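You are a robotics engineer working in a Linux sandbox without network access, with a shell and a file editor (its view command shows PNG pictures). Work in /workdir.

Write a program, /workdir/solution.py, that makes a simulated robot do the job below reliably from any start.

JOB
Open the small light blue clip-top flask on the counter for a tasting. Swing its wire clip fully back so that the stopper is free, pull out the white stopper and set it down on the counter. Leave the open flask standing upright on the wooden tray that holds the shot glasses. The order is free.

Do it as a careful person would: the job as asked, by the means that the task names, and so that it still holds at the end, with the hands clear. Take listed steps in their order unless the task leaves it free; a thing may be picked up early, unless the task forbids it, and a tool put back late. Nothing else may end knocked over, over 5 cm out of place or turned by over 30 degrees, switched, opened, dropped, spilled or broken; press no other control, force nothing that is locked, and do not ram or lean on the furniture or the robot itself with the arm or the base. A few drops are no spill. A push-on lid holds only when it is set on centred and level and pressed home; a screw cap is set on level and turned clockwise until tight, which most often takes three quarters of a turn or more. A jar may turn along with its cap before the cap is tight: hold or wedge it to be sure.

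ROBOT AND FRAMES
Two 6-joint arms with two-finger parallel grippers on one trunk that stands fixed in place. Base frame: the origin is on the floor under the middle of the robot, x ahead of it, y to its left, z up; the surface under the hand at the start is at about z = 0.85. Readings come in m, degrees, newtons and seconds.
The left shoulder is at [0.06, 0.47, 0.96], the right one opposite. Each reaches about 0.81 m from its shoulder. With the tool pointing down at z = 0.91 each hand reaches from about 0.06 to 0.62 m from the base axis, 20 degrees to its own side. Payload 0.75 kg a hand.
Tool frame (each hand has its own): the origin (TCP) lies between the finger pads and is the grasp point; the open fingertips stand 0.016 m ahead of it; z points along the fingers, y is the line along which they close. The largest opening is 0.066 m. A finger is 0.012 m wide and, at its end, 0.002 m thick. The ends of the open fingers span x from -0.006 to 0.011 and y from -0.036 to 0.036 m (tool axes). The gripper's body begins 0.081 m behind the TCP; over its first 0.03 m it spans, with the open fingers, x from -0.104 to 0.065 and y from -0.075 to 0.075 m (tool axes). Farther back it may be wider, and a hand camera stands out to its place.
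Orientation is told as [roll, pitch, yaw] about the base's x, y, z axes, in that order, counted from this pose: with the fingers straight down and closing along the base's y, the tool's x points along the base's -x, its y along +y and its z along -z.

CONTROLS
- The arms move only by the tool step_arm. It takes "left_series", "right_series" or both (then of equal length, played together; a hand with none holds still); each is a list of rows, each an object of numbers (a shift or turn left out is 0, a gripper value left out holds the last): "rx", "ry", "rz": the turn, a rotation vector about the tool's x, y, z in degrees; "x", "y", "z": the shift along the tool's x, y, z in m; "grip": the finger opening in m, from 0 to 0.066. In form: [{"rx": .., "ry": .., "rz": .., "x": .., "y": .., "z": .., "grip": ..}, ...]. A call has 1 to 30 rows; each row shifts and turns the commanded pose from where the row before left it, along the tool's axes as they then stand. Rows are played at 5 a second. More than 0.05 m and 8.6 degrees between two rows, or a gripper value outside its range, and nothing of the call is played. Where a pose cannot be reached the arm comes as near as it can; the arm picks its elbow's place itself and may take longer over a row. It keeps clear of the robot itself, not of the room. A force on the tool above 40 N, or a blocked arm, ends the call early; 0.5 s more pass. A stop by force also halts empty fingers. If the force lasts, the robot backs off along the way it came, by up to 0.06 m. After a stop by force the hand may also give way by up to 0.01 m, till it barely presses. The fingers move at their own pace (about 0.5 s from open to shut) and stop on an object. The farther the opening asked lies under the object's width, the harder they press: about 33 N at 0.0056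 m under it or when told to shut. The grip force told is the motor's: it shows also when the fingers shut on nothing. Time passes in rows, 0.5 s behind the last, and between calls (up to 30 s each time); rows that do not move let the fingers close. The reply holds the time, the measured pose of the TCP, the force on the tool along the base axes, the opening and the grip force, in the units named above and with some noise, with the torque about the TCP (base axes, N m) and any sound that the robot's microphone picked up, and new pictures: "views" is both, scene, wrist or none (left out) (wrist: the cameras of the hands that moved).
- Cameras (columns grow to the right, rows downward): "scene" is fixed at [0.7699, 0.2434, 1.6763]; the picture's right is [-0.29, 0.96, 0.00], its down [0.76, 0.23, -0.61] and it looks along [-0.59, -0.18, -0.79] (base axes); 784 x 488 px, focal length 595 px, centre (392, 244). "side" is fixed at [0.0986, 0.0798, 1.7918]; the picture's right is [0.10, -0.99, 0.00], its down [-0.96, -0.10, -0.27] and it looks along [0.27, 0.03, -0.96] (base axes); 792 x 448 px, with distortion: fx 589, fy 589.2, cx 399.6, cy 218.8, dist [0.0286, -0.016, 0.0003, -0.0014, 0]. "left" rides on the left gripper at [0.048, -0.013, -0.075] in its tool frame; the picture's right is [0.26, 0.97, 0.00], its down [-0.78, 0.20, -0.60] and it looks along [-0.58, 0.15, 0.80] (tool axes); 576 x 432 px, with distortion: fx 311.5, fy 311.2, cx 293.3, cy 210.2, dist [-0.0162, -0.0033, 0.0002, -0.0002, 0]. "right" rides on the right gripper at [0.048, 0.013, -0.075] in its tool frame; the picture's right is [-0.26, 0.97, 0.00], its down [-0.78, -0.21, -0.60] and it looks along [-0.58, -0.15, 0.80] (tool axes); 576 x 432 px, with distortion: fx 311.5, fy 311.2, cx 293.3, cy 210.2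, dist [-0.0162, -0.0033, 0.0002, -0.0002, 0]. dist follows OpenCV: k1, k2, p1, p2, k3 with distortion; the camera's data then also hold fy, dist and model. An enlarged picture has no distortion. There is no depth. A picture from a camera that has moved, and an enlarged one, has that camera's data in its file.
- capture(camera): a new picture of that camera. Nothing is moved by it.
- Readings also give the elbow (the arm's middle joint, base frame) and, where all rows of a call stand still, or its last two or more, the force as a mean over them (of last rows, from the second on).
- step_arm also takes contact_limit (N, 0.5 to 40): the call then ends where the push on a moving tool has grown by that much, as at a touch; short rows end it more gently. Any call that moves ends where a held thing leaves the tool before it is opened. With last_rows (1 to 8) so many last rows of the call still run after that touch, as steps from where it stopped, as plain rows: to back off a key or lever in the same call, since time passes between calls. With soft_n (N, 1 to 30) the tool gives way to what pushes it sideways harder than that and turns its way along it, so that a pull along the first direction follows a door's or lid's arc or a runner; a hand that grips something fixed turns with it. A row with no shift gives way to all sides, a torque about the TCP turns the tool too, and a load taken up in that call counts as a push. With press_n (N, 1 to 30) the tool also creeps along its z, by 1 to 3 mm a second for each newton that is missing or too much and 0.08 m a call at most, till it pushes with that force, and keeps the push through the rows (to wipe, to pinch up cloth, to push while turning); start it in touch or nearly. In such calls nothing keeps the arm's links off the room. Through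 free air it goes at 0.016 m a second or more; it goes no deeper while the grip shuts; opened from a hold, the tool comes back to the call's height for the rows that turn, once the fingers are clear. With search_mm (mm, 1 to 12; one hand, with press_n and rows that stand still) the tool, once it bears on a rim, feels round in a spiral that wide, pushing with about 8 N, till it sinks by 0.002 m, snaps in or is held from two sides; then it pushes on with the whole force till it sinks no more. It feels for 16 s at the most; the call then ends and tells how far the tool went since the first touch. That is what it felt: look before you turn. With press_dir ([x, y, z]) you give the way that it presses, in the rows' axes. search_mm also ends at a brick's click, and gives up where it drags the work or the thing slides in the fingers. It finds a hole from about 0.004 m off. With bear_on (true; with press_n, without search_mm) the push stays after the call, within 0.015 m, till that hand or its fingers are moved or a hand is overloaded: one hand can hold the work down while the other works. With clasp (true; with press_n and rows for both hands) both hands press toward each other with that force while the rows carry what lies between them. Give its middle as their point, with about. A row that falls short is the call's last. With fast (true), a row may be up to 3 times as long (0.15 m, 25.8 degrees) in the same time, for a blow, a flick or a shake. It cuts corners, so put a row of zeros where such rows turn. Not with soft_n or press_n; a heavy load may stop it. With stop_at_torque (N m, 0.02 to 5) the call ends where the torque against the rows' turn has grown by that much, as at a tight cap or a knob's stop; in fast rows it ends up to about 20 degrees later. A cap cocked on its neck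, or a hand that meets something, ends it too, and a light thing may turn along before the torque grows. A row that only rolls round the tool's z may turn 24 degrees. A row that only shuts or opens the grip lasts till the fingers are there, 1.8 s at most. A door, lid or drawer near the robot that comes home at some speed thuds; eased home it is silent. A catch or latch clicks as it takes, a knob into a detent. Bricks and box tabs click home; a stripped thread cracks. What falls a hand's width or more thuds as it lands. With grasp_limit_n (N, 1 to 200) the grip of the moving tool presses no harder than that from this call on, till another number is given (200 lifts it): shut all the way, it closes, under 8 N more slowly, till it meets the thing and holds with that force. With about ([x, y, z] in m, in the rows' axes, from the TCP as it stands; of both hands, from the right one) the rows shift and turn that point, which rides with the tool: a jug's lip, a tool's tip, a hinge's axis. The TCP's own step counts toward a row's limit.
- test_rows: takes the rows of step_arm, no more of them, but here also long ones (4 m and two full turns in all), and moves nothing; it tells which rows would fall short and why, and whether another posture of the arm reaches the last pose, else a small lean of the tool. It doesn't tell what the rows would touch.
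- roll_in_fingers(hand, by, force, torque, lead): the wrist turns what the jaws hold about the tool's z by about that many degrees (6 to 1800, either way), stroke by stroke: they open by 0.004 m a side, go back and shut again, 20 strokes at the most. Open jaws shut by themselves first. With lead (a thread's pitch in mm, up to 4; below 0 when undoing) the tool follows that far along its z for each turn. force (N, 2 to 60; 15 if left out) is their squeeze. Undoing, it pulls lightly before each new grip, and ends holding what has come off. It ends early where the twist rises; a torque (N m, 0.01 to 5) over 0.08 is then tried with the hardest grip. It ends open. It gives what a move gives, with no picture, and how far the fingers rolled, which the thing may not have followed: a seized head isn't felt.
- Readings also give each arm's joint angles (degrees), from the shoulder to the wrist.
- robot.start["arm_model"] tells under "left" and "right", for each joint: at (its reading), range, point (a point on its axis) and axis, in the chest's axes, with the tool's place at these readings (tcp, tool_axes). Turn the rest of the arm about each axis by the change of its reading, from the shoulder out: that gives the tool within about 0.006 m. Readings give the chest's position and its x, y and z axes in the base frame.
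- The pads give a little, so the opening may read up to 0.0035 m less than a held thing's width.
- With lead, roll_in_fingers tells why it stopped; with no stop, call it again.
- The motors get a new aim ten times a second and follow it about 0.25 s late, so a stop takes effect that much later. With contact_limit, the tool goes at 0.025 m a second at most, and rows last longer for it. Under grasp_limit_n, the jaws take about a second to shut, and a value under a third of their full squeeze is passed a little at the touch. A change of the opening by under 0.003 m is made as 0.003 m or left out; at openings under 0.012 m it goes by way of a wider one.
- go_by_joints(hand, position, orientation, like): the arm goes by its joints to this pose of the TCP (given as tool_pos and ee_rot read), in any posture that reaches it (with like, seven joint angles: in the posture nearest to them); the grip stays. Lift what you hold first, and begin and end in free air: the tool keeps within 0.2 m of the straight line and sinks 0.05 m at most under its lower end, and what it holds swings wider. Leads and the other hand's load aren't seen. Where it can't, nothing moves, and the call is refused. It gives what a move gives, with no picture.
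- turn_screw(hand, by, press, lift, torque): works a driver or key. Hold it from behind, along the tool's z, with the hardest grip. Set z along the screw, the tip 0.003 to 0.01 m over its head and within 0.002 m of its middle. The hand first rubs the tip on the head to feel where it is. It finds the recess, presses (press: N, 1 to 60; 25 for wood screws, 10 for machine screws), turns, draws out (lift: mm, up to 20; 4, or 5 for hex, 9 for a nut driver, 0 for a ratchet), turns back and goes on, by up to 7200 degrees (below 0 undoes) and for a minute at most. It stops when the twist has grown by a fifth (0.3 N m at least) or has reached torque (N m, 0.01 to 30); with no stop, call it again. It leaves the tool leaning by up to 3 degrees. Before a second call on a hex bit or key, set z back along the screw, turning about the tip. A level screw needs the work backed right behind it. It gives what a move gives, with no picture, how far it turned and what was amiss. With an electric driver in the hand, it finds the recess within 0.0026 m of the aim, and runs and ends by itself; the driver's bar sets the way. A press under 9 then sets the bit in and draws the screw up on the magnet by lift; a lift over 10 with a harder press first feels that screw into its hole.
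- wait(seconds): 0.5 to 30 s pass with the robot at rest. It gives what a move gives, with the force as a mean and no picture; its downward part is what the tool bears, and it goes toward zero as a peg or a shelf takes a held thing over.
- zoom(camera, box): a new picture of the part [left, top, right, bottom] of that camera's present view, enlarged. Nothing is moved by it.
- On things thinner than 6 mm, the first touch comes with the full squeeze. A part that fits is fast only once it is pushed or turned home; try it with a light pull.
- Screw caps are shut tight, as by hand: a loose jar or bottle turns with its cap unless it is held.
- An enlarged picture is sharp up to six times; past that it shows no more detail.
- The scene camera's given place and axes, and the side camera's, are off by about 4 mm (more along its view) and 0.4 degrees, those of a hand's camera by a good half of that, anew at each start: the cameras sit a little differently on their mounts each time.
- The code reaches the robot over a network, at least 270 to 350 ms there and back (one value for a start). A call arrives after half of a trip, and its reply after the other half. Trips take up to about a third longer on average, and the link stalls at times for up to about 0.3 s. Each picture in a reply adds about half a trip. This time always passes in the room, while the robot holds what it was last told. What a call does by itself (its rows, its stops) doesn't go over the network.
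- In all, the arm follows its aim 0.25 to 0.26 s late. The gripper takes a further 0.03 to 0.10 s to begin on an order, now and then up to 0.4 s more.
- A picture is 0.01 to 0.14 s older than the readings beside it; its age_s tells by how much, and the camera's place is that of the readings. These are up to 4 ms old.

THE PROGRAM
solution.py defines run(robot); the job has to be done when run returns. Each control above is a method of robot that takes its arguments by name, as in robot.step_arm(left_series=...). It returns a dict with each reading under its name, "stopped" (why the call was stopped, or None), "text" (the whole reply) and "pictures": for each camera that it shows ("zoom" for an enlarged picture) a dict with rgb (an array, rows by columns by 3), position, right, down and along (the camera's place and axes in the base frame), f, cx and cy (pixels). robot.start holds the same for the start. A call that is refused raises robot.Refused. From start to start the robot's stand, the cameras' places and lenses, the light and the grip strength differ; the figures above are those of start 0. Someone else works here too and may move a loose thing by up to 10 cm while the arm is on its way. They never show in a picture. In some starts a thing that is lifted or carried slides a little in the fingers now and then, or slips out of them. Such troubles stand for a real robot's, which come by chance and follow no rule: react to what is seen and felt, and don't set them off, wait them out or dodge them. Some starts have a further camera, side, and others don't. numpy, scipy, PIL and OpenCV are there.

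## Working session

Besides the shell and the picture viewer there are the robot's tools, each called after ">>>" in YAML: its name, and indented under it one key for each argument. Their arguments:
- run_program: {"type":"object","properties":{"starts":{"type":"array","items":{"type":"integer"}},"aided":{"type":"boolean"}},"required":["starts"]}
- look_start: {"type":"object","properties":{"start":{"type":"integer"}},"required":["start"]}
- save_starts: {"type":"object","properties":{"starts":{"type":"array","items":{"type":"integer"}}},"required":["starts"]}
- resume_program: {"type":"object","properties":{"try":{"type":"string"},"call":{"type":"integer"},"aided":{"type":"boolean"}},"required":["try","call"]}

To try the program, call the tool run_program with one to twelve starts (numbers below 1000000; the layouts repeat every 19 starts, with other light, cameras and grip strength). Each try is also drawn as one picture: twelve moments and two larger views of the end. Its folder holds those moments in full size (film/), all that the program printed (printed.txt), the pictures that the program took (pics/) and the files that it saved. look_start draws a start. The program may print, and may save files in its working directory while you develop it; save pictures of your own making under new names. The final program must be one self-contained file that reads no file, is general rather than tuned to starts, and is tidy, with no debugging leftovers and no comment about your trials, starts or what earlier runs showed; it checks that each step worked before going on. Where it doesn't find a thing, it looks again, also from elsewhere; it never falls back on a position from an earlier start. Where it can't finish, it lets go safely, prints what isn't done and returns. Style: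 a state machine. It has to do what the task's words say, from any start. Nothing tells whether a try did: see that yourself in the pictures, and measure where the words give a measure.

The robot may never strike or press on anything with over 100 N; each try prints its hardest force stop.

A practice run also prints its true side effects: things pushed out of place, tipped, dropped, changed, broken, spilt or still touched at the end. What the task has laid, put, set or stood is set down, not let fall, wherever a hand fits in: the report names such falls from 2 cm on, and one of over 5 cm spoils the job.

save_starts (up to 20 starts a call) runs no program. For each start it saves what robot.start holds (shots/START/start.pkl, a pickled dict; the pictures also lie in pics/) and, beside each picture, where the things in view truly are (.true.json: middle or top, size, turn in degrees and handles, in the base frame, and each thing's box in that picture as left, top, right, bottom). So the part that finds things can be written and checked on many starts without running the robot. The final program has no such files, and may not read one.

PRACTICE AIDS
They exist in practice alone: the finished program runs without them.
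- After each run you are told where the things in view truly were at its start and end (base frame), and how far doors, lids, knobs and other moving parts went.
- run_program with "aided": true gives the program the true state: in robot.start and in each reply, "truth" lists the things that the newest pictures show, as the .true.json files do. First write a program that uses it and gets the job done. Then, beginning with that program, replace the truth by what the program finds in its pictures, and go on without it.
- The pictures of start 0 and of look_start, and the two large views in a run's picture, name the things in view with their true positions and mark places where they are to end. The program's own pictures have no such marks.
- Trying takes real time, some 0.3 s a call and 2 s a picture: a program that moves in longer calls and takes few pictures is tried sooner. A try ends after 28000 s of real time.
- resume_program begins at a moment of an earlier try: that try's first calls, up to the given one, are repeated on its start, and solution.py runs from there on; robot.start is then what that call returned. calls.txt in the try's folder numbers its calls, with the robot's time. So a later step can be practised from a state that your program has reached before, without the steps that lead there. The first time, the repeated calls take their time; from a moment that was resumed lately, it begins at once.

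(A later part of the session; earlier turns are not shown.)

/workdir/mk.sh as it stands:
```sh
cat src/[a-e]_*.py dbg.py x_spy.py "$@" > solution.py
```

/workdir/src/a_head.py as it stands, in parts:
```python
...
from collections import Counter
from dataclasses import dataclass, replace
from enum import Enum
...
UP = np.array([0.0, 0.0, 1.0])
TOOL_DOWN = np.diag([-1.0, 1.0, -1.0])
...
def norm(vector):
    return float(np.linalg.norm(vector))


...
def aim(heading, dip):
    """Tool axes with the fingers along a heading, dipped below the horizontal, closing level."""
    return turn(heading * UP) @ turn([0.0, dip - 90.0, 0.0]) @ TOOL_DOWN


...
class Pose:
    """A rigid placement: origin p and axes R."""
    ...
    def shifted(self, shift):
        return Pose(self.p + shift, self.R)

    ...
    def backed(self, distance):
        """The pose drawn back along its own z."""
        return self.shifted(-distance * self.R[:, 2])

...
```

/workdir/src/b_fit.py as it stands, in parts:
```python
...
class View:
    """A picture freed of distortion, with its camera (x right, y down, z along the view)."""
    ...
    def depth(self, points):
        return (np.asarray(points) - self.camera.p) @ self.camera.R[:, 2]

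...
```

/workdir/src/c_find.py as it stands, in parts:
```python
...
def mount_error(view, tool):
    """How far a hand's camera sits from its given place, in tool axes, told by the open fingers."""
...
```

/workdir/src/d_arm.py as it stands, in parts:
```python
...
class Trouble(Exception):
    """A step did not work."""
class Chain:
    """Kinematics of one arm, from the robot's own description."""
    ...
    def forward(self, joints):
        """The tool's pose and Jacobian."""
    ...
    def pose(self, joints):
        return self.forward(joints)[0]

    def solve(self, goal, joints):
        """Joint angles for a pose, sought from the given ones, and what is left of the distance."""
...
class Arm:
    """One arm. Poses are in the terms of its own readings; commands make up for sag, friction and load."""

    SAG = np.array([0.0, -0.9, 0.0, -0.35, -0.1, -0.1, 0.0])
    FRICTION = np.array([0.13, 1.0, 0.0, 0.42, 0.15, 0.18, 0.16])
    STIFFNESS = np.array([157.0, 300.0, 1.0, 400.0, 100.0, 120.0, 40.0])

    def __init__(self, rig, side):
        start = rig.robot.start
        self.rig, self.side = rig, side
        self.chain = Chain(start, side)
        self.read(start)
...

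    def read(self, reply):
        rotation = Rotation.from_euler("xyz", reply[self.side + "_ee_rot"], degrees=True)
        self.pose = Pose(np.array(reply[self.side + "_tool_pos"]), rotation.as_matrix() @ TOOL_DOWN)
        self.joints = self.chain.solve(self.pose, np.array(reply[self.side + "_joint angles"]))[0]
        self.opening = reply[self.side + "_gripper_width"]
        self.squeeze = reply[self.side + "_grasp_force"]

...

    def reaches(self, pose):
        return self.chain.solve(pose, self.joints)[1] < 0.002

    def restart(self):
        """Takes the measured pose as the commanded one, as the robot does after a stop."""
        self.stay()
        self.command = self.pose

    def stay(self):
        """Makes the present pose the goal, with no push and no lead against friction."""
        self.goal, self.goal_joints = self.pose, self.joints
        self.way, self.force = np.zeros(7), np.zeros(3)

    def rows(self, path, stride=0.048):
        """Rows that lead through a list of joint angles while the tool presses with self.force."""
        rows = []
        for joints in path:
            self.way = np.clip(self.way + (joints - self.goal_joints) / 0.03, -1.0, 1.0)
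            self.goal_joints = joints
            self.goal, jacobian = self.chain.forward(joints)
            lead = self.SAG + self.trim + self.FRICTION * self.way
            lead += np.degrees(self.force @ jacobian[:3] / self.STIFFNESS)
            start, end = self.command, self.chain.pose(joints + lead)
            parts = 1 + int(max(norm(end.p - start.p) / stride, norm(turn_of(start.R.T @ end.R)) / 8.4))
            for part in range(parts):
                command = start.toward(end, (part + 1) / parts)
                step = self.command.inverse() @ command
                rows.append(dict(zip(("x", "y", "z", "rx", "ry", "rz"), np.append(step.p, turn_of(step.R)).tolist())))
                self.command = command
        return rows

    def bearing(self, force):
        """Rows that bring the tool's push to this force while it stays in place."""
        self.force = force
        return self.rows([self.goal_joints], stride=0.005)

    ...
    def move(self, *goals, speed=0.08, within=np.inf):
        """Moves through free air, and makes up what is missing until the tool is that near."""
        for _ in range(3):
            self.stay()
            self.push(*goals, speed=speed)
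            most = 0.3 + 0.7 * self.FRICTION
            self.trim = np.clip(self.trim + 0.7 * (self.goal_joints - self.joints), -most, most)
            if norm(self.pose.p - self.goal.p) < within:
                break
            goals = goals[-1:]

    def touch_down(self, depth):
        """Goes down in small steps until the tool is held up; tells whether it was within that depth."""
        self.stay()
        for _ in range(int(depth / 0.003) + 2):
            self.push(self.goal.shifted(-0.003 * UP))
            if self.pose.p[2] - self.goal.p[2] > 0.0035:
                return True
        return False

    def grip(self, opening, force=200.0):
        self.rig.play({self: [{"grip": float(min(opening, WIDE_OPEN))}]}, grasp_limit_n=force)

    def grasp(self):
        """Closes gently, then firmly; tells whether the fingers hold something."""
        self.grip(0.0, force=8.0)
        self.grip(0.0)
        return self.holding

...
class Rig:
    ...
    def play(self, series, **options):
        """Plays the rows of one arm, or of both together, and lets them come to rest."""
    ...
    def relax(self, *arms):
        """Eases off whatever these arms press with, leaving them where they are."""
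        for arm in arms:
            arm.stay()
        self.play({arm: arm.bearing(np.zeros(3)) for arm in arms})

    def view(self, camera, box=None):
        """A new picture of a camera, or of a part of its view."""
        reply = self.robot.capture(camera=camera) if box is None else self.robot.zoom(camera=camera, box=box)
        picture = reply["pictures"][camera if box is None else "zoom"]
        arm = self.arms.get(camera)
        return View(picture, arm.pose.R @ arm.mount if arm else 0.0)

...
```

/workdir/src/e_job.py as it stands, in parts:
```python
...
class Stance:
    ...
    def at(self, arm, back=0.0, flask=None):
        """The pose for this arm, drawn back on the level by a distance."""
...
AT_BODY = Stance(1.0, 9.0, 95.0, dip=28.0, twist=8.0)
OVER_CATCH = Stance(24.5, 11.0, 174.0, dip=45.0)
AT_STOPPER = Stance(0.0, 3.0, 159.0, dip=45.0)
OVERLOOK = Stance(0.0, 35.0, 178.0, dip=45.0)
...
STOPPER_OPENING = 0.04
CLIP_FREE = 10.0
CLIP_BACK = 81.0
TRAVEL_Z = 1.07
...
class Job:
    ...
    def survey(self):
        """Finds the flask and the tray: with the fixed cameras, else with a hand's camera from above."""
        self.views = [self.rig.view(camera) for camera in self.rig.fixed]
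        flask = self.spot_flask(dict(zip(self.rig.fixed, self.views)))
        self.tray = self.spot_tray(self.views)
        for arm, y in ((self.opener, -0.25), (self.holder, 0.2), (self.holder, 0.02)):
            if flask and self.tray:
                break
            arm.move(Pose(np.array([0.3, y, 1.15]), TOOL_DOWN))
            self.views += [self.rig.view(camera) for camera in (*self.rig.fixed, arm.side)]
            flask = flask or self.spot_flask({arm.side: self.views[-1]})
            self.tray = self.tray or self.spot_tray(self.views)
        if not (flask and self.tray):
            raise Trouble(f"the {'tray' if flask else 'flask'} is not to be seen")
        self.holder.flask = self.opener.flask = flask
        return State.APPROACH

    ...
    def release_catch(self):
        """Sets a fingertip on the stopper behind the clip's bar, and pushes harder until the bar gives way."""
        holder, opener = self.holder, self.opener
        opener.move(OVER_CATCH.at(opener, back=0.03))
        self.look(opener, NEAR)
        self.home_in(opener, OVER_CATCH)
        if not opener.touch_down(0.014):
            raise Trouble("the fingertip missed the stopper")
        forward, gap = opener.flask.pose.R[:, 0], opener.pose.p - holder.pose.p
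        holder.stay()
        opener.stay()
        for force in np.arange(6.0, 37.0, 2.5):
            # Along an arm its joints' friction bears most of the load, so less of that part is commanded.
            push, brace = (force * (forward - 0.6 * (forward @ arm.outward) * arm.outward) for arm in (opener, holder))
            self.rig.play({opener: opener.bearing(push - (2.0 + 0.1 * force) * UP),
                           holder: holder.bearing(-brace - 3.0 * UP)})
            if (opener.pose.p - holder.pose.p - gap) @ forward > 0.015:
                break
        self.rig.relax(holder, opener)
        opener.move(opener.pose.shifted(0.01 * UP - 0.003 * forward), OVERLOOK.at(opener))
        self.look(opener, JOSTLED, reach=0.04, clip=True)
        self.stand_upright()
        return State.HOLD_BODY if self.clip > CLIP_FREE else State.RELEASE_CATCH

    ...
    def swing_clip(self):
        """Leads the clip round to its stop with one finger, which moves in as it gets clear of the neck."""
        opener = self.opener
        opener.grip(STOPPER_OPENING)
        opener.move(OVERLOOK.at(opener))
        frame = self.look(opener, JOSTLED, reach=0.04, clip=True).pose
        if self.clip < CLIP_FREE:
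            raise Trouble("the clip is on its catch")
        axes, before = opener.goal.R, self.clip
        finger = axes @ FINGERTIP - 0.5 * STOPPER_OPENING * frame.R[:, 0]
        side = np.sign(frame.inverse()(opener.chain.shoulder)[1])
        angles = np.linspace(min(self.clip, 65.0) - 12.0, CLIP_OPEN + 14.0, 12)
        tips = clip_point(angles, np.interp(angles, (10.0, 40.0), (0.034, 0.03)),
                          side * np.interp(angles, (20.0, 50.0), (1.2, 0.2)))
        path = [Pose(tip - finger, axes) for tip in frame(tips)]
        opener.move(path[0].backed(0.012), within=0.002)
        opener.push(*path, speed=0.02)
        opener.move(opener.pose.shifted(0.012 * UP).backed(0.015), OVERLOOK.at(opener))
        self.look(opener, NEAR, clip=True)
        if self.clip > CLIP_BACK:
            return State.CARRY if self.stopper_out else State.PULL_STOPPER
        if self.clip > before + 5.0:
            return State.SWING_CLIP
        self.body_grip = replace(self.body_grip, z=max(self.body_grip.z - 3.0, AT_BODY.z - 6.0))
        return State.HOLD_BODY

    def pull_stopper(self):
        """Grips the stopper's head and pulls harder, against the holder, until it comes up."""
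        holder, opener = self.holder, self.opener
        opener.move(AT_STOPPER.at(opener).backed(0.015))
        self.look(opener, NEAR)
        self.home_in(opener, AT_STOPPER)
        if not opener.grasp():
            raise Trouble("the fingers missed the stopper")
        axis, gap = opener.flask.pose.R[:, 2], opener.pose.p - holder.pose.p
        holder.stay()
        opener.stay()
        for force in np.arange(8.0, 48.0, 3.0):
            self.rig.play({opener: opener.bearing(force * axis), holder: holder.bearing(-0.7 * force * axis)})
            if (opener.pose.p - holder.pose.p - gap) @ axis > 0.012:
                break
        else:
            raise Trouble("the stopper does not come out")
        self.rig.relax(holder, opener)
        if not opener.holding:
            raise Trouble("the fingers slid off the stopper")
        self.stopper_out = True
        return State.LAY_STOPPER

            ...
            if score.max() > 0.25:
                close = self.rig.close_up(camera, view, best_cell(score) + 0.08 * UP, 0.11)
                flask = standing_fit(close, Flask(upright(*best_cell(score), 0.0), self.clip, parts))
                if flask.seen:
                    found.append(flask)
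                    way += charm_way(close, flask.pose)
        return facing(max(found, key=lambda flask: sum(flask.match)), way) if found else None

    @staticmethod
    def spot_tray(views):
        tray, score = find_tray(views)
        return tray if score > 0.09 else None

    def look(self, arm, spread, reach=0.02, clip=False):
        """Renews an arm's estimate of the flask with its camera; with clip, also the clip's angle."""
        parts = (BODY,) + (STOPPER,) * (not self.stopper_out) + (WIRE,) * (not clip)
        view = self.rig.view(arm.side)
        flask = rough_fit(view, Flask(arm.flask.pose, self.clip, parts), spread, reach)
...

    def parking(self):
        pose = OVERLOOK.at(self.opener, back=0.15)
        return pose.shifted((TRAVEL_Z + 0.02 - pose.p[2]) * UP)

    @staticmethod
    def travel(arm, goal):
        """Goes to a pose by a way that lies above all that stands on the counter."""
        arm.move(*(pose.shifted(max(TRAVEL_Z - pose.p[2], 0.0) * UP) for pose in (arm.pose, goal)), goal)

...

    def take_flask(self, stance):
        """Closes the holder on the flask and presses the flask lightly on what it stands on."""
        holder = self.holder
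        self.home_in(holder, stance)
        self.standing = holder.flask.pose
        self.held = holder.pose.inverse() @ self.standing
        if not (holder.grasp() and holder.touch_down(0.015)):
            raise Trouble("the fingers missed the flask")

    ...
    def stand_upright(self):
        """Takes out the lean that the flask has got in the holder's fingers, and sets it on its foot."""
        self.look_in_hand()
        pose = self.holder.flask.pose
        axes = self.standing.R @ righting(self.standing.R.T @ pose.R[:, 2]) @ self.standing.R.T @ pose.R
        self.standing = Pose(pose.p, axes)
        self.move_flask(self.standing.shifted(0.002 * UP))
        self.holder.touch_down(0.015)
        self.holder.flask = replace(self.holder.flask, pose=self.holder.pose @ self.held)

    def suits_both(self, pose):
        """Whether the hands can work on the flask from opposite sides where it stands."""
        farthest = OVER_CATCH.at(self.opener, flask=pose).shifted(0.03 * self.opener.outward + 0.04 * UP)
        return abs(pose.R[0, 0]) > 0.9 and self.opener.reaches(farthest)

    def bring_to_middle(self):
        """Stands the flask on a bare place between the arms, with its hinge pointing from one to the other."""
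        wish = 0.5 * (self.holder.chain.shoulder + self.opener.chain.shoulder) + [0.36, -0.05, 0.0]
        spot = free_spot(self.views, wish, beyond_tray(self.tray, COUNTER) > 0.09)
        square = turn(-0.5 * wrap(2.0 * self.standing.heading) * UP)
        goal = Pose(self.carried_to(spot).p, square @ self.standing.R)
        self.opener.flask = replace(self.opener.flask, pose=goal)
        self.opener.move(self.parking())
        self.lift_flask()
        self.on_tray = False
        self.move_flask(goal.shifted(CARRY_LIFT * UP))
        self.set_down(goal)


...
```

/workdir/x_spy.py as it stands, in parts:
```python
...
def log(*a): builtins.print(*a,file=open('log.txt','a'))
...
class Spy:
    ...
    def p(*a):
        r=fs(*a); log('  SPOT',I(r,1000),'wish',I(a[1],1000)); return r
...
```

```bash
cd /workdir && ls -t e*.py | head -5; sed -n '/^def run/,$p' runs/017_start2/solution.py | cut -c1-260; cut -c1-170 runs/017_start2/log.txt | tail -42
```

```text
e13.py
e12.py
e11.py
e10.py
e9.py
def run(robot):
    robot=Spy(robot); L,R=Arm(robot,'left'),Arm(robot,'right'); scene=View(robot.start['pictures']['scene'])
    def true():
        t=robot.thing('flask'); b=robot.thing('wire clip')['pivot']; return Flask(upright(b[0],b[1],b[2]-.114,t['yaw']-90),robot.thing('wire clip')['now'])
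    def snap(): zoom_on(robot,'scene',scene,true().pose([0,0,.12]),.06)
    f=true(); tray=np.array(robot.thing('tray')['centre'])
    G=Pose(np.array([-0.002,0.016,.116]),aim(98,28))
    g=f.pose@G.shifted([.01,-.09,0])
    L.move(g.shifted([0,0,.1]),g)
    f=look(L,f,[10,10,10,4,4,3,1],0.12,'far')
    L.move(f.pose@G.shifted([0.006,-.045,0]))
    f=look(L,f,[3,3,3,2,2,2,1],0,'near')
    fl=servo(L,f,G.p,'in',.002); log(L.joints)
    L.grip(0,8); L.grip(0); held=L.pose.inverse()@fl.pose; seat(L)
    f=true()
    C=Pose(np.array([0.010,.018,.161]),aim(-90,45)); R.grip(.03)
    R.move(f.pose@C.shifted([0,.09,.06]),f.pose@C.shifted([0,.07,0])); log(R.joints)
    f=look(R,f,[10,10,10,4,4,3,1],0.12,'far')
    R.move(f.pose@C.backed(.025))
    f=look(R,f,[3,3,3,2,2,2,1],0,'near')
    f=servo(R,f,C.backed(.008).p,'in',.003)
    R.push(Pose(f.pose(C.backed(-.004).p),R.goal.R))
    for i in range(6):
        R.push(R.goal.shifted(f.pose.R[:,0]*.003))
        if R.squeeze>.6: break
    else: return
    X=f.pose.R[:,0]; L.stay(); R.stay(); D=X+.3*R.pose.R[:,2]; snap()
    for F in np.arange(6,32,2.5):
        gap=R.pose.p-L.pose.p
        play({L:L.bearing(-F*D*[1,1,0]-3*UP),R:R.bearing(F*D)}); log('    dq',np.round(L.joints-L.goal_joints,1),np.round(R.joints-R.goal_joints,1))
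        if (R.pose.p-L.pose.p-gap)@X>.006 and F>6: break
    snap(); L.stay(); R.stay(); play({L:L.bearing(0*X),R:R.bearing(0*X)})
    R.move(R.pose.shifted(-X*.012).backed(.025))
    seat(L); L.stay(); play({L:L.bearing(0*X)}); L.grip(L.opening+.008); L.grip(.06)
    fl=look(L,replace(fl,pose=L.pose@held,clip=15),[5,5,3,2,2,4,5],0.02,'free')
    fl=servo(L,fl,[0.001,-.008,.099],'low'); L.grip(0,8); L.grip(0); fl=look(L,fl,[3,3,3,2,2,4,3],0,'held'); snap()
    f=look(R,replace(f,clip=15),[8,8,3,2,2,4,5],0.06,'swing'); X=f.pose.R[:,0]
    tip=np.array([.006,-.015*np.sign(R.goal.R[:,1]@X),.014])
    R.move(Pose(f.pose(clip_point(5,.033,.9))-R.goal.R@tip,R.goal.R).backed(.012))
    for a in np.arange(5,105,8):
        r=np.interp(a,[10,40],[.033,.030]); y=np.interp(a,[15,45],[.9,.1])
        R.push(Pose(f.pose(clip_point(a,r,y))-R.goal.R@tip,R.goal.R)); log('   a',a,'lag',np.round((R.pose.p-R.goal.p)*1000,1))
    snap(); shot(robot,'right'); shot(robot,'left')
    R.move(R.pose.shifted([0,0,.01]).backed(.04)); R.grip(.04)
    S=Pose(np.array([0,.003,.159]),aim(-90,40))
    R.move(f.pose@S.backed(.025))
    f=look(R,replace(f,clip=85),[3,3,3,2,2,3,8],0,'stopper')
    f=servo(R,f,S.p,'stopper'); R.grip(0,8); R.grip(0); snap()
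    L.stay(); R.stay(); Z=f.pose.R[:,2]
    for F in np.arange(6,40,4):
        gap=R.pose.p-L.pose.p
        play({L:L.bearing(-F*Z*.7),R:R.bearing(F*Z)}); log('    dq',np.round(L.joints-L.goal_joints,1),np.round(R.joints-R.goal_joints,1))
        if robot.thing('stopper')['centre'][2]-robot.thing('flask')['centre'][2]>.078: break
    snap(); L.stay(); R.stay(); play({L:L.bearing(0*X),R:R.bearing(0*X)})
    R.move(R.pose.shifted([0,0,.02]),Pose(f.pose(S.p+[0,.15,.02]),R.goal.R),Pose(f.pose(S.p+[0,.15,-.11]),R.goal.R))
    for i in range(14):
        R.push(R.goal.shifted([0,0,-.004])); log('   lag',np.round((R.pose.p-R.goal.p)*1000,1))
        if R.pose.p[2]-R.goal.p[2]>0.003: break
    shot(robot,'right'); R.stay(); play({R:R.bearing(0*X)}); R.grip(.03); R.move(R.pose.shifted([0,0,.12]))
    held=L.pose.inverse()@fl.pose; t=true(); spot=tray+[0,-.04,0]; spot[2]=.859
    yaw=heading_of(spot-L.chain.shoulder)-heading_of(t.pose.p-L.chain.shoulder)
    P=L.pose.turned(turn(yaw*UP),fl.pose.p).shifted(spot-t.pose.p)
    L.move(L.pose.shifted([0,0,.09]),P.shifted([0,0,.085]),P.shifted([0,0,.02])); log(L.joints)
    for i in range(14):
        L.push(L.goal.shifted([0,0,-.004])); log('   lag',np.round((L.pose.p-L.goal.p)*1000,1))
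        if L.pose.p[2]-L.goal.p[2]>0.003: break
    shot(robot,'scene'); L.stay(); play({L:L.bearing(0*X)}); L.grip(L.opening+.008); L.grip(.066); shot(robot,'left')
    L.move(L.pose.shifted(-.05*level(heading_of(L.pose.R[:,2])))); L.move(L.pose.shifted([0,0,.1])); shot(robot,'scene')
_run=run
def run(robot):
    try: _run(robot)
    except Trouble as e: log('TROUBLE',e)
   look in dtop [ 2.   0.5 -1.1] drot [-0.1 -0.   0.7] [0.77 0.37 0.4 ] clip -0 top in tool [-17.    1.2 -27.9]
[ 46.3392  38.2123   0.      71.3331  68.2486  33.5954 -85.5675]
11 t22 L2 [440 -76 963] F[10 -9 -0] w16.1 g8.3 | f[435 -60 920] y-90 t1 c0.0 s[437 -60 992] 
12 t23 L2 [440 -76 963] F[10 -10 0] w15.6 g26.1 | f[435 -60 920] y-90 t1 c0.0 s[437 -60 992] 
13 t24 L2 [441 -76 963] F[8 -6 8] w15.6 g27.0 | f[435 -60 920] y-90 t1 c0.0 s[437 -60 992] 
14 t26 R2 [313 -165 1107] F[1 4 2] w30.0 g0.1 | f[435 -60 920] y-90 t1 c0.0 s[437 -60 992] 
15 t31 R24 [430 -148 1009] F[3 1 6] w30.0 g0.0 | f[435 -60 920] y-90 t1 c0.0 s[437 -60 992] 
[ 26.0289  12.9026   0.      94.2272  47.2355  59.7434 -84.236 ]
   look far dtop [ 7.7 -1.6 12. ] drot [ 2.6 -0.5 -2.1] [0.49 0.73 0.39] clip -0 top in tool [-59.3 -16.2  63.1]
18 t35 R5 [434 -99 1038] F[-13 -9 -4] w30.0 g0.2 | f[435 -60 920] y-90 t1 c0.0 s[437 -60 992] 
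   look near dtop [-3.9  1.9 -1.8] drot [ 0.9  0.3 -0.4] [0.21 0.64 0.48] clip -0 top in tool [-2.6 -6.2 51.3]
21 t38 R3 [431 -83 1027] F[4 2 7] w30.0 g0.0 | f[435 -60 920] y-90 t1 c0.0 s[437 -60 992] 
22 t40 R2 [431 -84 1025] F[-14 -7 -4] w30.0 g0.1 | f[435 -60 920] y-90 t1 c0.0 s[437 -60 992] 
   look in dtop [ 0.7  3.9 -2.5] drot [ 0.6 -1.3  0.4] [0.22 0.63 0.53] clip -1 top in tool [ -2.6 -10.2  36.8]
25 t42 R2 [431 -82 1021] F[-14 -10 -3] w30.0 g0.0 | f[435 -60 920] y-90 t1 c0.0 s[437 -60 992] 
26 t44 R2 [432 -79 1025] F[-3 -3 0] w30.0 g0.0 | f[435 -60 920] y-90 t1 c0.0 s[437 -60 992] 
27 t45 R2 [431 -81 1022] F[3 3 7] w30.0 g0.0 | f[435 -60 920] y-90 t1 c0.0 s[437 -60 992] 
   look in dtop [ 0.8  1.5 -0.6] drot [ 1.1 -0.6  0. ] [0.28 0.5  0.54] clip -2 top in tool [ -2.5 -10.9  33.9]
30 t49 R4 [437 -76 1022] F[-9 -13 6] w30.0 g0.5 | f[438 -58 920] y-87 t2 c-0.0 s[443 -55 992] 
31 t50 R2 [436 -77 1021] F[18 4 6] w30.4 g1.0 | f[437 -58 920] y-87 t2 c-0.0 s[441 -56 992] 
33 t52 L4 [444 -73 964] F[-2 -3 2] w15.4 g25.7 R4 [434 -76 1022] F[4 -2 1] w31.0 g2.4 | f[437 -58 920] y-87 t1 c0.0 s[441 -56 992] 
    dq [-0.3 -0.1  0.   0.2  0.5 -0.  -0.6] [ 0.1 -0.1  0.   0.1 -0.3  0.1  0.2]
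34 t54 L3 [444 -73 964] F[0 -6 4] w15.4 g25.8 R3 [434 -76 1022] F[12 1 2] w31.1 g3.2 | f[437 -58 920] y-87 t1 c-0.0 s[441 -56 992] 
    dq [-0.3 -0.1  0.   0.2  0.7 -0.1 -0.8] [ 0.1 -0.1  0.  -0.  -0.2  0.2  0.1]
35 t55 L3 [444 -73 964] F[2 -7 3] w15.4 g25.8 R3 [434 -76 1022] F[13 -1 3] w31.6 g4.1 | f[437 -58 920] y-87 t2 c0.0 s[440 -56 992] 
    dq [-0.3 -0.2  0.   0.3  0.8 -0.2 -0.5] [ 0.3 -0.2  0.   0.1 -0.5 -0.   0.3]
36 t57 L3 [444 -73 964] F[-13 3 2] w15.4 g26.0 R3 [434 -76 1021] F[20 2 7] w31.7 g4.5 | f[437 -58 920] y-87 t2 c0.0 s[440 -56 992] 
    dq [-0.4 -0.1  0.   0.3  0.7 -0.  -0.4] [ 0.3 -0.2  0.   0.1 -0.5 -0.1  0.2]
37 t58 L3 [444 -73 964] F[-11 -1 3] w15.4 g25.5 R3 [433 -76 1021] F[16 -3 4] w32.3 g6.6 | f[437 -58 920] y-86 t2 c0.0 s[440 -55 992] 
    dq [-0.4 -0.1  0.   0.3  0.7 -0.1 -0.2] [ 0.4 -0.2  0.   0.1 -0.6 -0.1  0.1]
38 t60 L3 [443 -73 964] F[-10 -3 4] w15.4 g25.9 R3 [432 -75 1021] F[13 -5 3] w33.0 g8.0 | f[437 -58 920] y-86 t2 c0.0 s[440 -55 992] 
    dq [-0.3 -0.2  0.   0.3  0.2 -0.1  0.3] [ 0.5 -0.2  0.   0.  -0.7  0.   0. ]
39 t61 L3 [443 -73 964] F[-12 -2 3] w15.2 g25.8 R3 [432 -75 1022] F[31 2 8] w33.0 g8.4 | f[437 -58 920] y-86 t2 c0.0 s[440 -55 992] 
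    dq [-0.3 -0.2  0.   0.3  0.3 -0.1  0.2] [ 0.5 -0.2  0.   0.  -0.7  0.   0.1]
40 t63 L3 [443 -73 963] F[-17 -0 2] w15.2 g25.8 R3 [431 -75 1022] F[26 -1 6] w33.4 g8.7 | f[437 -58 920] y-85 t2 c0.0 s[439 -55 992] 
    dq [-0.3 -0.2  0.   0.3  0.2 -0.1  0.7] [ 0.6 -0.3  0.   0.2 -0.7 -0.   0.1]
41 t64 L3 [444 -73 964] F[-23 5 2] w15.2 g25.6 R3 [429 -74 1023] F[32 1 10] w33.4 g8.9 | f[440 -58 921] y-85 t6 c0.0 s[438 -54 992] 
    dq [-0.3 -0.2  0.   0.4  0.6 -0.4 -0.8] [ 0.7 -0.4  0.   0.1 -0.7  0.2  0. ]
42 t66 L3 [444 -73 964] F[-26 4 0] w15.2 g26.0 R3 [429 -74 1023] F[33 -0 10] w33.7 g10.0 | f[440 -58 921] y-85 t6 c0.0 s[438 -54 992] 
    dq [-0.3 -0.2  0.   0.3  0.6 -0.4 -0.8] [ 0.7 -0.4  0.   0.1 -0.7  0.3  0. ]
43 t67 L3 [446 -72 964] F[-2 2 2] w15.1 g25.6 R3 [429 -74 1023] F[2 2 0] w34.6 g0.0 | f[441 -57 921] y-84 t6 c0.0 s[439 -53 992] stopped in row 3 (right hand): the force 
TROUBLE stopped in row 3 (right hand): the force on the tool passed its limit at 40 N (the readings are from after the stop); the commanded pose is now the measured one
```

```bash
cd /workdir && python3 - <<'EOF'
def sub(p,pairs):
    s=open(p).read()
    for a,b in pairs:
        assert s.count(a)==1,(p,a,s.count(a)); s=s.replace(a,b)
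    open(p,'w').write(s)
open('ed.py','w').write('''def sub(p,*pairs):
    s=open(p).read()
    for a,b in pairs:
        assert s.count(a)==1,(p,a,s.count(a)); s=s.replace(a,b)
    open(p,'w').write(s)
def between(p,a,b,new):
    s=open(p).read(); assert s.count(a)==1,(a,s.count(a)); i=s.index(a); j=s.index(b,i+1) if b else len(s)
    open(p,'w').write(s[:i]+new+s[j:])
''')
from ed import *
D='src/d_arm.py'; E='src/e_job.py'
between(D,"    SAG = np.array","    def read(self",'''    # Degrees by which a joint trails its command: a fixed part, and a part per metre of the wrist's reach.
    SAG = np.array([[0.0, 0.0, 0.0, -0.43, 0.25, 0.0, 0.0], [0.0, -2.9, 0.0, 0.0, 0.0, 0.0, 0.0]])
    FRICTION = np.array([[0.12, 0.32, 0.0, 0.37, 0.1, 0.18, 0.14], [0.0, 1.86, 0.0, 0.0, 0.0, 0.0, 0.0]])
    STIFFNESS = np.array([157.0, 300.0, 1.0, 400.0, 100.0, 120.0, 40.0])
    MOST_TRIM = 0.4

    def __init__(self, rig, side):
        start = rig.robot.start
        self.rig, self.side = rig, side
        self.chain = Chain(start, side)
        self.read(start)
        self.restart()
        self.trim = np.zeros(7)
        self.mount = mount_error(View(start["pictures"][side]), self.pose)
        self.flask = None

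''')
between(D,"    def reaches(self","    def restart",'''    def easy(self, pose):
        """Whether the arm gets to this pose with its elbow well bent; stretched, it moves unevenly."""
        joints, miss = self.chain.solve(pose, self.joints)
        return miss < 0.002 and joints[3] > 63.0

    def align(self):
        """Commands the present pose outright, so that the rows that follow start from a known pose."""
        self.stay()
        command = self.chain.pose(self.joints + self.lead())
        angles = Rotation.from_matrix(command.R @ TOOL_DOWN).as_euler("xyz", degrees=True)
        self.read(self.rig.robot.go_by_joints(hand=self.side, position=command.p.tolist(),
                                              orientation=angles.tolist(), like=self.joints.tolist()))
        self.command = command

''')
sub(D,('''    def rows(self, path''','''    def lead(self):
        """How far the command has to lie beyond the goal, in degrees of each joint."""
        wrist = self.goal.backed(0.2).p - self.chain.shoulder
        jacobian = self.chain.forward(self.goal_joints)[1]
        return ([1.0, norm(wrist[:2])] @ (self.SAG + self.FRICTION * self.way) + self.trim
                + np.degrees(self.force @ jacobian[:3] / self.STIFFNESS))

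    def rows(self, path'''),
('''            self.goal_joints = joints
            self.goal, jacobian = self.chain.forward(joints)
            lead = self.SAG + self.trim + self.FRICTION * self.way
            lead += np.degrees(self.force @ jacobian[:3] / self.STIFFNESS)
            start, end = self.command, self.chain.pose(joints + lead)
''','''            self.goal, self.goal_joints = self.chain.pose(joints), joints
            start, end = self.command, self.chain.pose(joints + self.lead())
'''),
('''            most = 0.3 + 0.7 * self.FRICTION
            self.trim = np.clip(self.trim + 0.7 * (self.goal_joints - self.joints), -most, most)
''','''            self.trim = np.clip(self.trim + 0.4 * (self.goal_joints - self.joints), -self.MOST_TRIM, self.MOST_TRIM)
'''))
between(D,"    def touch_down","    def grip(",'''    def touch_down(self, depth, lag=0.0065):
        """Goes down in small steps until the tool is held up by that lag; tells whether it was within that depth."""
        self.stay()
        for _ in range(int((depth + lag) / 0.003) + 1):
            self.push(self.goal.shifted(-0.003 * UP))
            if self.pose.p[2] - self.goal.p[2] > lag:
                return True
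        return False

''')
sub(E,('''        self.views = [self.rig.view(camera) for camera in self.rig.fixed]
        flask = self.spot''','''        self.holder.align()
        self.opener.align()
        self.views = [self.rig.view(camera) for camera in self.rig.fixed]
        flask = self.spot'''),
("CLIP_FREE = 10.0","LIGHT_TOUCH = 0.004\nCLIP_FREE = 10.0"),
("holder.grasp() and holder.touch_down(0.015)","holder.grasp() and holder.touch_down(0.015, LIGHT_TOUCH)"),
("        self.holder.touch_down(0.015)\n","        self.holder.touch_down(0.015, LIGHT_TOUCH)\n"),
("CLIP_OPEN + 14.0, 12)","CLIP_OPEN + 10.0, 12)"),
('''        opener.push(*path, speed=0.02)
''','''        opener.push(*path, speed=0.02)
        opener.touch_down(0.014, LIGHT_TOUCH)
'''),
("opener.pose.shifted(0.012 * UP).backed(0.015), OVERLOOK","opener.pose.backed(0.012).shifted(0.018 * UP), OVERLOOK"))
between(E,"        forward, gap = opener.flask","        opener.move(opener.pose.shifted(0.01 * UP - 0.003",'''        forward = opener.flask.pose.R[:, 0]
        # Along an arm its joints' friction bears most of the load, so less of that part is commanded.
        push, brace = (forward - 0.6 * (forward @ arm.outward) * arm.outward for arm in (opener, holder))
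        self.strain([(force * push - (2.0 + 0.1 * force) * UP, -force * brace - 3.0 * UP)
                     for force in np.arange(6.0, 37.0, 2.5)], 0.015 * forward)
''')
between(E,"        axis, gap = opener.flask","        if not opener.holding:",'''        axis = opener.flask.pose.R[:, 2]
        if not self.strain([(force * axis, -0.9 * force * axis) for force in np.arange(8.0, 54.0, 3.0)], 0.012 * axis):
            raise Trouble("the stopper does not come out")
''')
between(E,"    def parking(self","    @staticmethod\n    def travel",'''    def parking(self):
        """A pose for the opener that is out of the holder's way."""
        return Pose(np.append(self.opener.chain.shoulder[:2] + [0.33, 0.2], TRAVEL_Z + 0.02), aim(90.0, OVERLOOK.dip))

''')
sub(E,('''    def take_flask(''','''    def strain(self, loads, travel):
        """Puts pairs of forces on the opener and the holder in turn; tells whether they parted by that travel."""
        holder, opener = self.holder, self.opener
        goal = opener.pose.p - holder.pose.p + travel
        holder.stay()
        opener.stay()
        with suppress(Trouble):
            for push, brace in loads:
                self.rig.play({opener: opener.bearing(push), holder: holder.bearing(brace)})
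                if (opener.pose.p - holder.pose.p - goal) @ travel > 0.0:
                    break
        self.rig.relax(holder, opener)
        return (opener.pose.p - holder.pose.p - goal + 0.2 * travel) @ travel > 0.0

    def take_flask('''),
('''        farthest = OVER_CATCH.at(self.opener, flask=pose).shifted(0.03 * self.opener.outward + 0.04 * UP)
        return abs(pose.R[0, 0]) > 0.9 and self.opener.reaches(farthest)
''','''        return (abs(pose.R[0, 0]) > 0.9 and self.holder.easy(AT_BODY.at(self.holder, flask=pose))
                and self.opener.easy(AT_STOPPER.at(self.opener, flask=pose)))
'''),
("+ [0.36, -0.05, 0.0]","+ [0.35, -0.05, 0.0]"),
('''        self.opener.flask = replace(self.opener.flask, pose=goal)
        self.opener.move(self.parking())
''',''))
sub('src/a_head.py',("from dataclasses","from contextlib import suppress\nfrom dataclasses"))
EOF
sh mk.sh; cat > lg.sh <<'EOF'
cut -c1-${2:-150} $(ls -d runs/*_start$1 | tail -1)/log.txt | grep -vE "^[0-9]+ t"
EOF
cat > st.sh <<'EOF'
awk -v a=$2 -v b=$3 '/^[0-9]+ t/ && $1>=a && $1<=b' $(ls -d runs/*_start$1 | tail -1)/log.txt | cut -c1-190
EOF
```

```text
(no output)
```

>>> run_program:
  starts: [1]
  aided: true

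```text
start 1: the program ran to its end; ended at 237 s after 152 calls; force stops 0; side effects: none; picture: runs/025_start1/film.png
truly, at the start (base frame, m): wire clip middle [0.49, -0.01, 0.988], turned to 0.0 degrees (shut 0.0, open 85.0); blue clip top flask middle [0.486, -0.01, 0.92], turned -90.0 degrees; wooden tray middle [0.53, 0.25, 0.881], turned -90.0 degrees; bottle stopper middle [0.49, -0.01, 0.991], turned -90.0 degrees; shot glass middle [0.49, 0.36, 0.889], turned -90.0 degrees
truly, at the end (base frame, m): wire clip middle [0.494, 0.207, 0.975], turned to 84.8 degrees (shut 0.0, open 85.0); blue clip top flask middle [0.509, 0.22, 0.929], turned -50.0 degrees; wooden tray middle [0.53, 0.25, 0.881], turned -90.0 degrees; shot glass middle [0.49, 0.36, 0.889], turned -90.0 degrees; bottle stopper middle [0.432, -0.187, 0.858], turned -83.0 degrees; shot glass middle [0.59, 0.36, 0.889], turned -90.0 degrees; certificate card middle [0.63, -0.31, 0.85], its own corners [[0.599, -0.243, 0.85], [0.585, -0.369, 0.85], [0.661, -0.377, 0.85], [0.674, -0.251, 0.85]], 100% lying open; certificate card middle [0.65, -0.45, 0.85], its own corners [[0.608, -0.389, 0.85], [0.616, -0.516, 0.85], [0.692, -0.511, 0.85], [0.683, -0.384, 0.85]], 100% lying open; ceramic tasting cup middle [0.63, -0.55, 0.879], turned -90.0 degrees
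truly, parts that move: wire clip turns from 0 (shut) to 85 (open) degrees: 0 at the start, 0 to 85 on the way, 84.8 at the end; top base unit drawer slides from 0 (shut) to 475 (open) mm: 0 at the start, 0 to 0 on the way, 0 at the end
```

```bash
cd /workdir && sh lg.sh 1
```

```text
mounts [4.0 -2.1 -4.7] [2.6 -0.7 -1.0]
STATE survey call 0
  FLASK ('490 -14 850', 179, '29 63 40')
  TRAY 530 252 850 0 0.34
STATE approach call 6
  look 10 l d [-3.6 4.6 1.9] r [-0.1 -1.6 -0.6] m 75 50 36 clip 0 tool [8.4 -77.8 113.6] h98
  look 14 l d [1.2 -0.3 -0.5] r [0.1 -0.2 0.7] m 75 49 29 clip 1 tool [6.0 -33.0 115.5] h97
STATE hold_neck call 14
  look 18 l d [1.2 -0.1 -0.9] r [-0.0 0.1 0.1] m 77 27 39 clip 1 tool [-0.7 16.1 116.5] h97
STATE present call 22
  SPOT 410 -50 850 wish 410 -50 960
  look 25 l d [-2.1 1.5 -0.6] r [-0.5 -0.2 1.3] m 77 4 35 clip 1 tool [-2.3 17.4 116.9] h96
  look 30 l d [0.4 1.5 -0.2] r [-0.2 0.7 1.2] m 78 13 32 clip 1 tool [-1.9 18.9 117.1] h95
  look 43 r d [-1.9 7.7 -14.1] r [-0.3 0.7 -1.2] m 50 52 46 clip 1 tool [-2.3 103.6 192.0] h-90
STATE release_catch call 43
  look 46 r d [-1.6 -2.7 6.4] r [-0.6 -0.4 0.7] m 43 48 47 clip 1 tool [21.5 38.6 167.1] h-90
  look 50 r d [0.0 1.0 1.4] r [0.3 -0.2 -0.0] m 21 53 50 clip 1 tool [23.5 11.3 173.2] h-90
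  look 65 r d [9.8 6.9 -2.5] r [-0.8 -2.4 1.0] m 32 48 12 clip 15 tool [8.1 42.0 180.6] h-88
  look 67 l d [-0.7 -0.1 0.0] r [-0.9 -1.9 -0.4] m 76 16 43 clip 15 tool [-1.8 18.3 116.6] h94
STATE hold_body call 70
  look 75 l d [0.4 1.1 -0.1] r [0.1 -0.5 1.5] m 80 29 41 clip 15 tool [-1.0 19.8 117.4] h92
  look 78 l d [-1.4 -0.5 0.7] r [0.7 0.3 -0.2] m 75 46 37 clip 15 tool [-1.7 -17.6 96.7] h99
  look 82 l d [0.5 -1.7 0.8] r [-0.1 -0.3 -0.2] m 77 47 40 clip 15 tool [1.5 -10.6 95.7] h98
STATE swing_clip call 86
  look 90 r d [10.2 -7.5 3.2] r [-2.3 3.7 -1.5] m 68 57 38 clip 15 tool [11.3 28.4 174.4] h-92
  look 98 r d [0.3 -1.2 0.0] r [-0.6 -0.3 0.0] m 70 69 23 clip 83 tool [2.1 33.7 177.8] h-90
STATE pull_stopper call 98
  look 101 r d [-0.6 1.2 0.4] r [3.3 -0.5 2.8] m 50 61 57 clip 83 tool [0.5 13.8 168.7] h-92
  look 104 r d [-0.6 0.7 0.5] r [0.2 -0.1 0.3] m 51 46 58 clip 83 tool [-0.6 3.9 157.5] h-92
STATE lay_stopper call 112
  SPOT 424 -188 850 wish 423 -188 852
STATE carry call 127
  SPOT 518 214 859 wish 517 214 850
  look 131 l d [0.5 -2.4 1.2] r [-0.3 -0.2 -3.3] m 76 4 14 clip 83 tool [2.8 -13.2 94.6] h102
  TRAY 528 252 850 0 0.30
  look 138 l d [3.4 -3.0 0.9] r [0.8 1.0 -2.7] m 77 23 18 clip 83 tool [4.8 -16.3 93.4] h104
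STATE inspect call 148
  look 151 l d [-1.4 3.6 -3.6] r [-0.9 0.5 3.5] m 77 6 26 clip 86 tool [10.7 -50.8 99.4] h101
END trims [0.1 -0.3 0.0 0.3 0.2 -0.0 -0.1] [-0.1 -0.1 0.0 0.0 -0.1 0.1 0.1]
```

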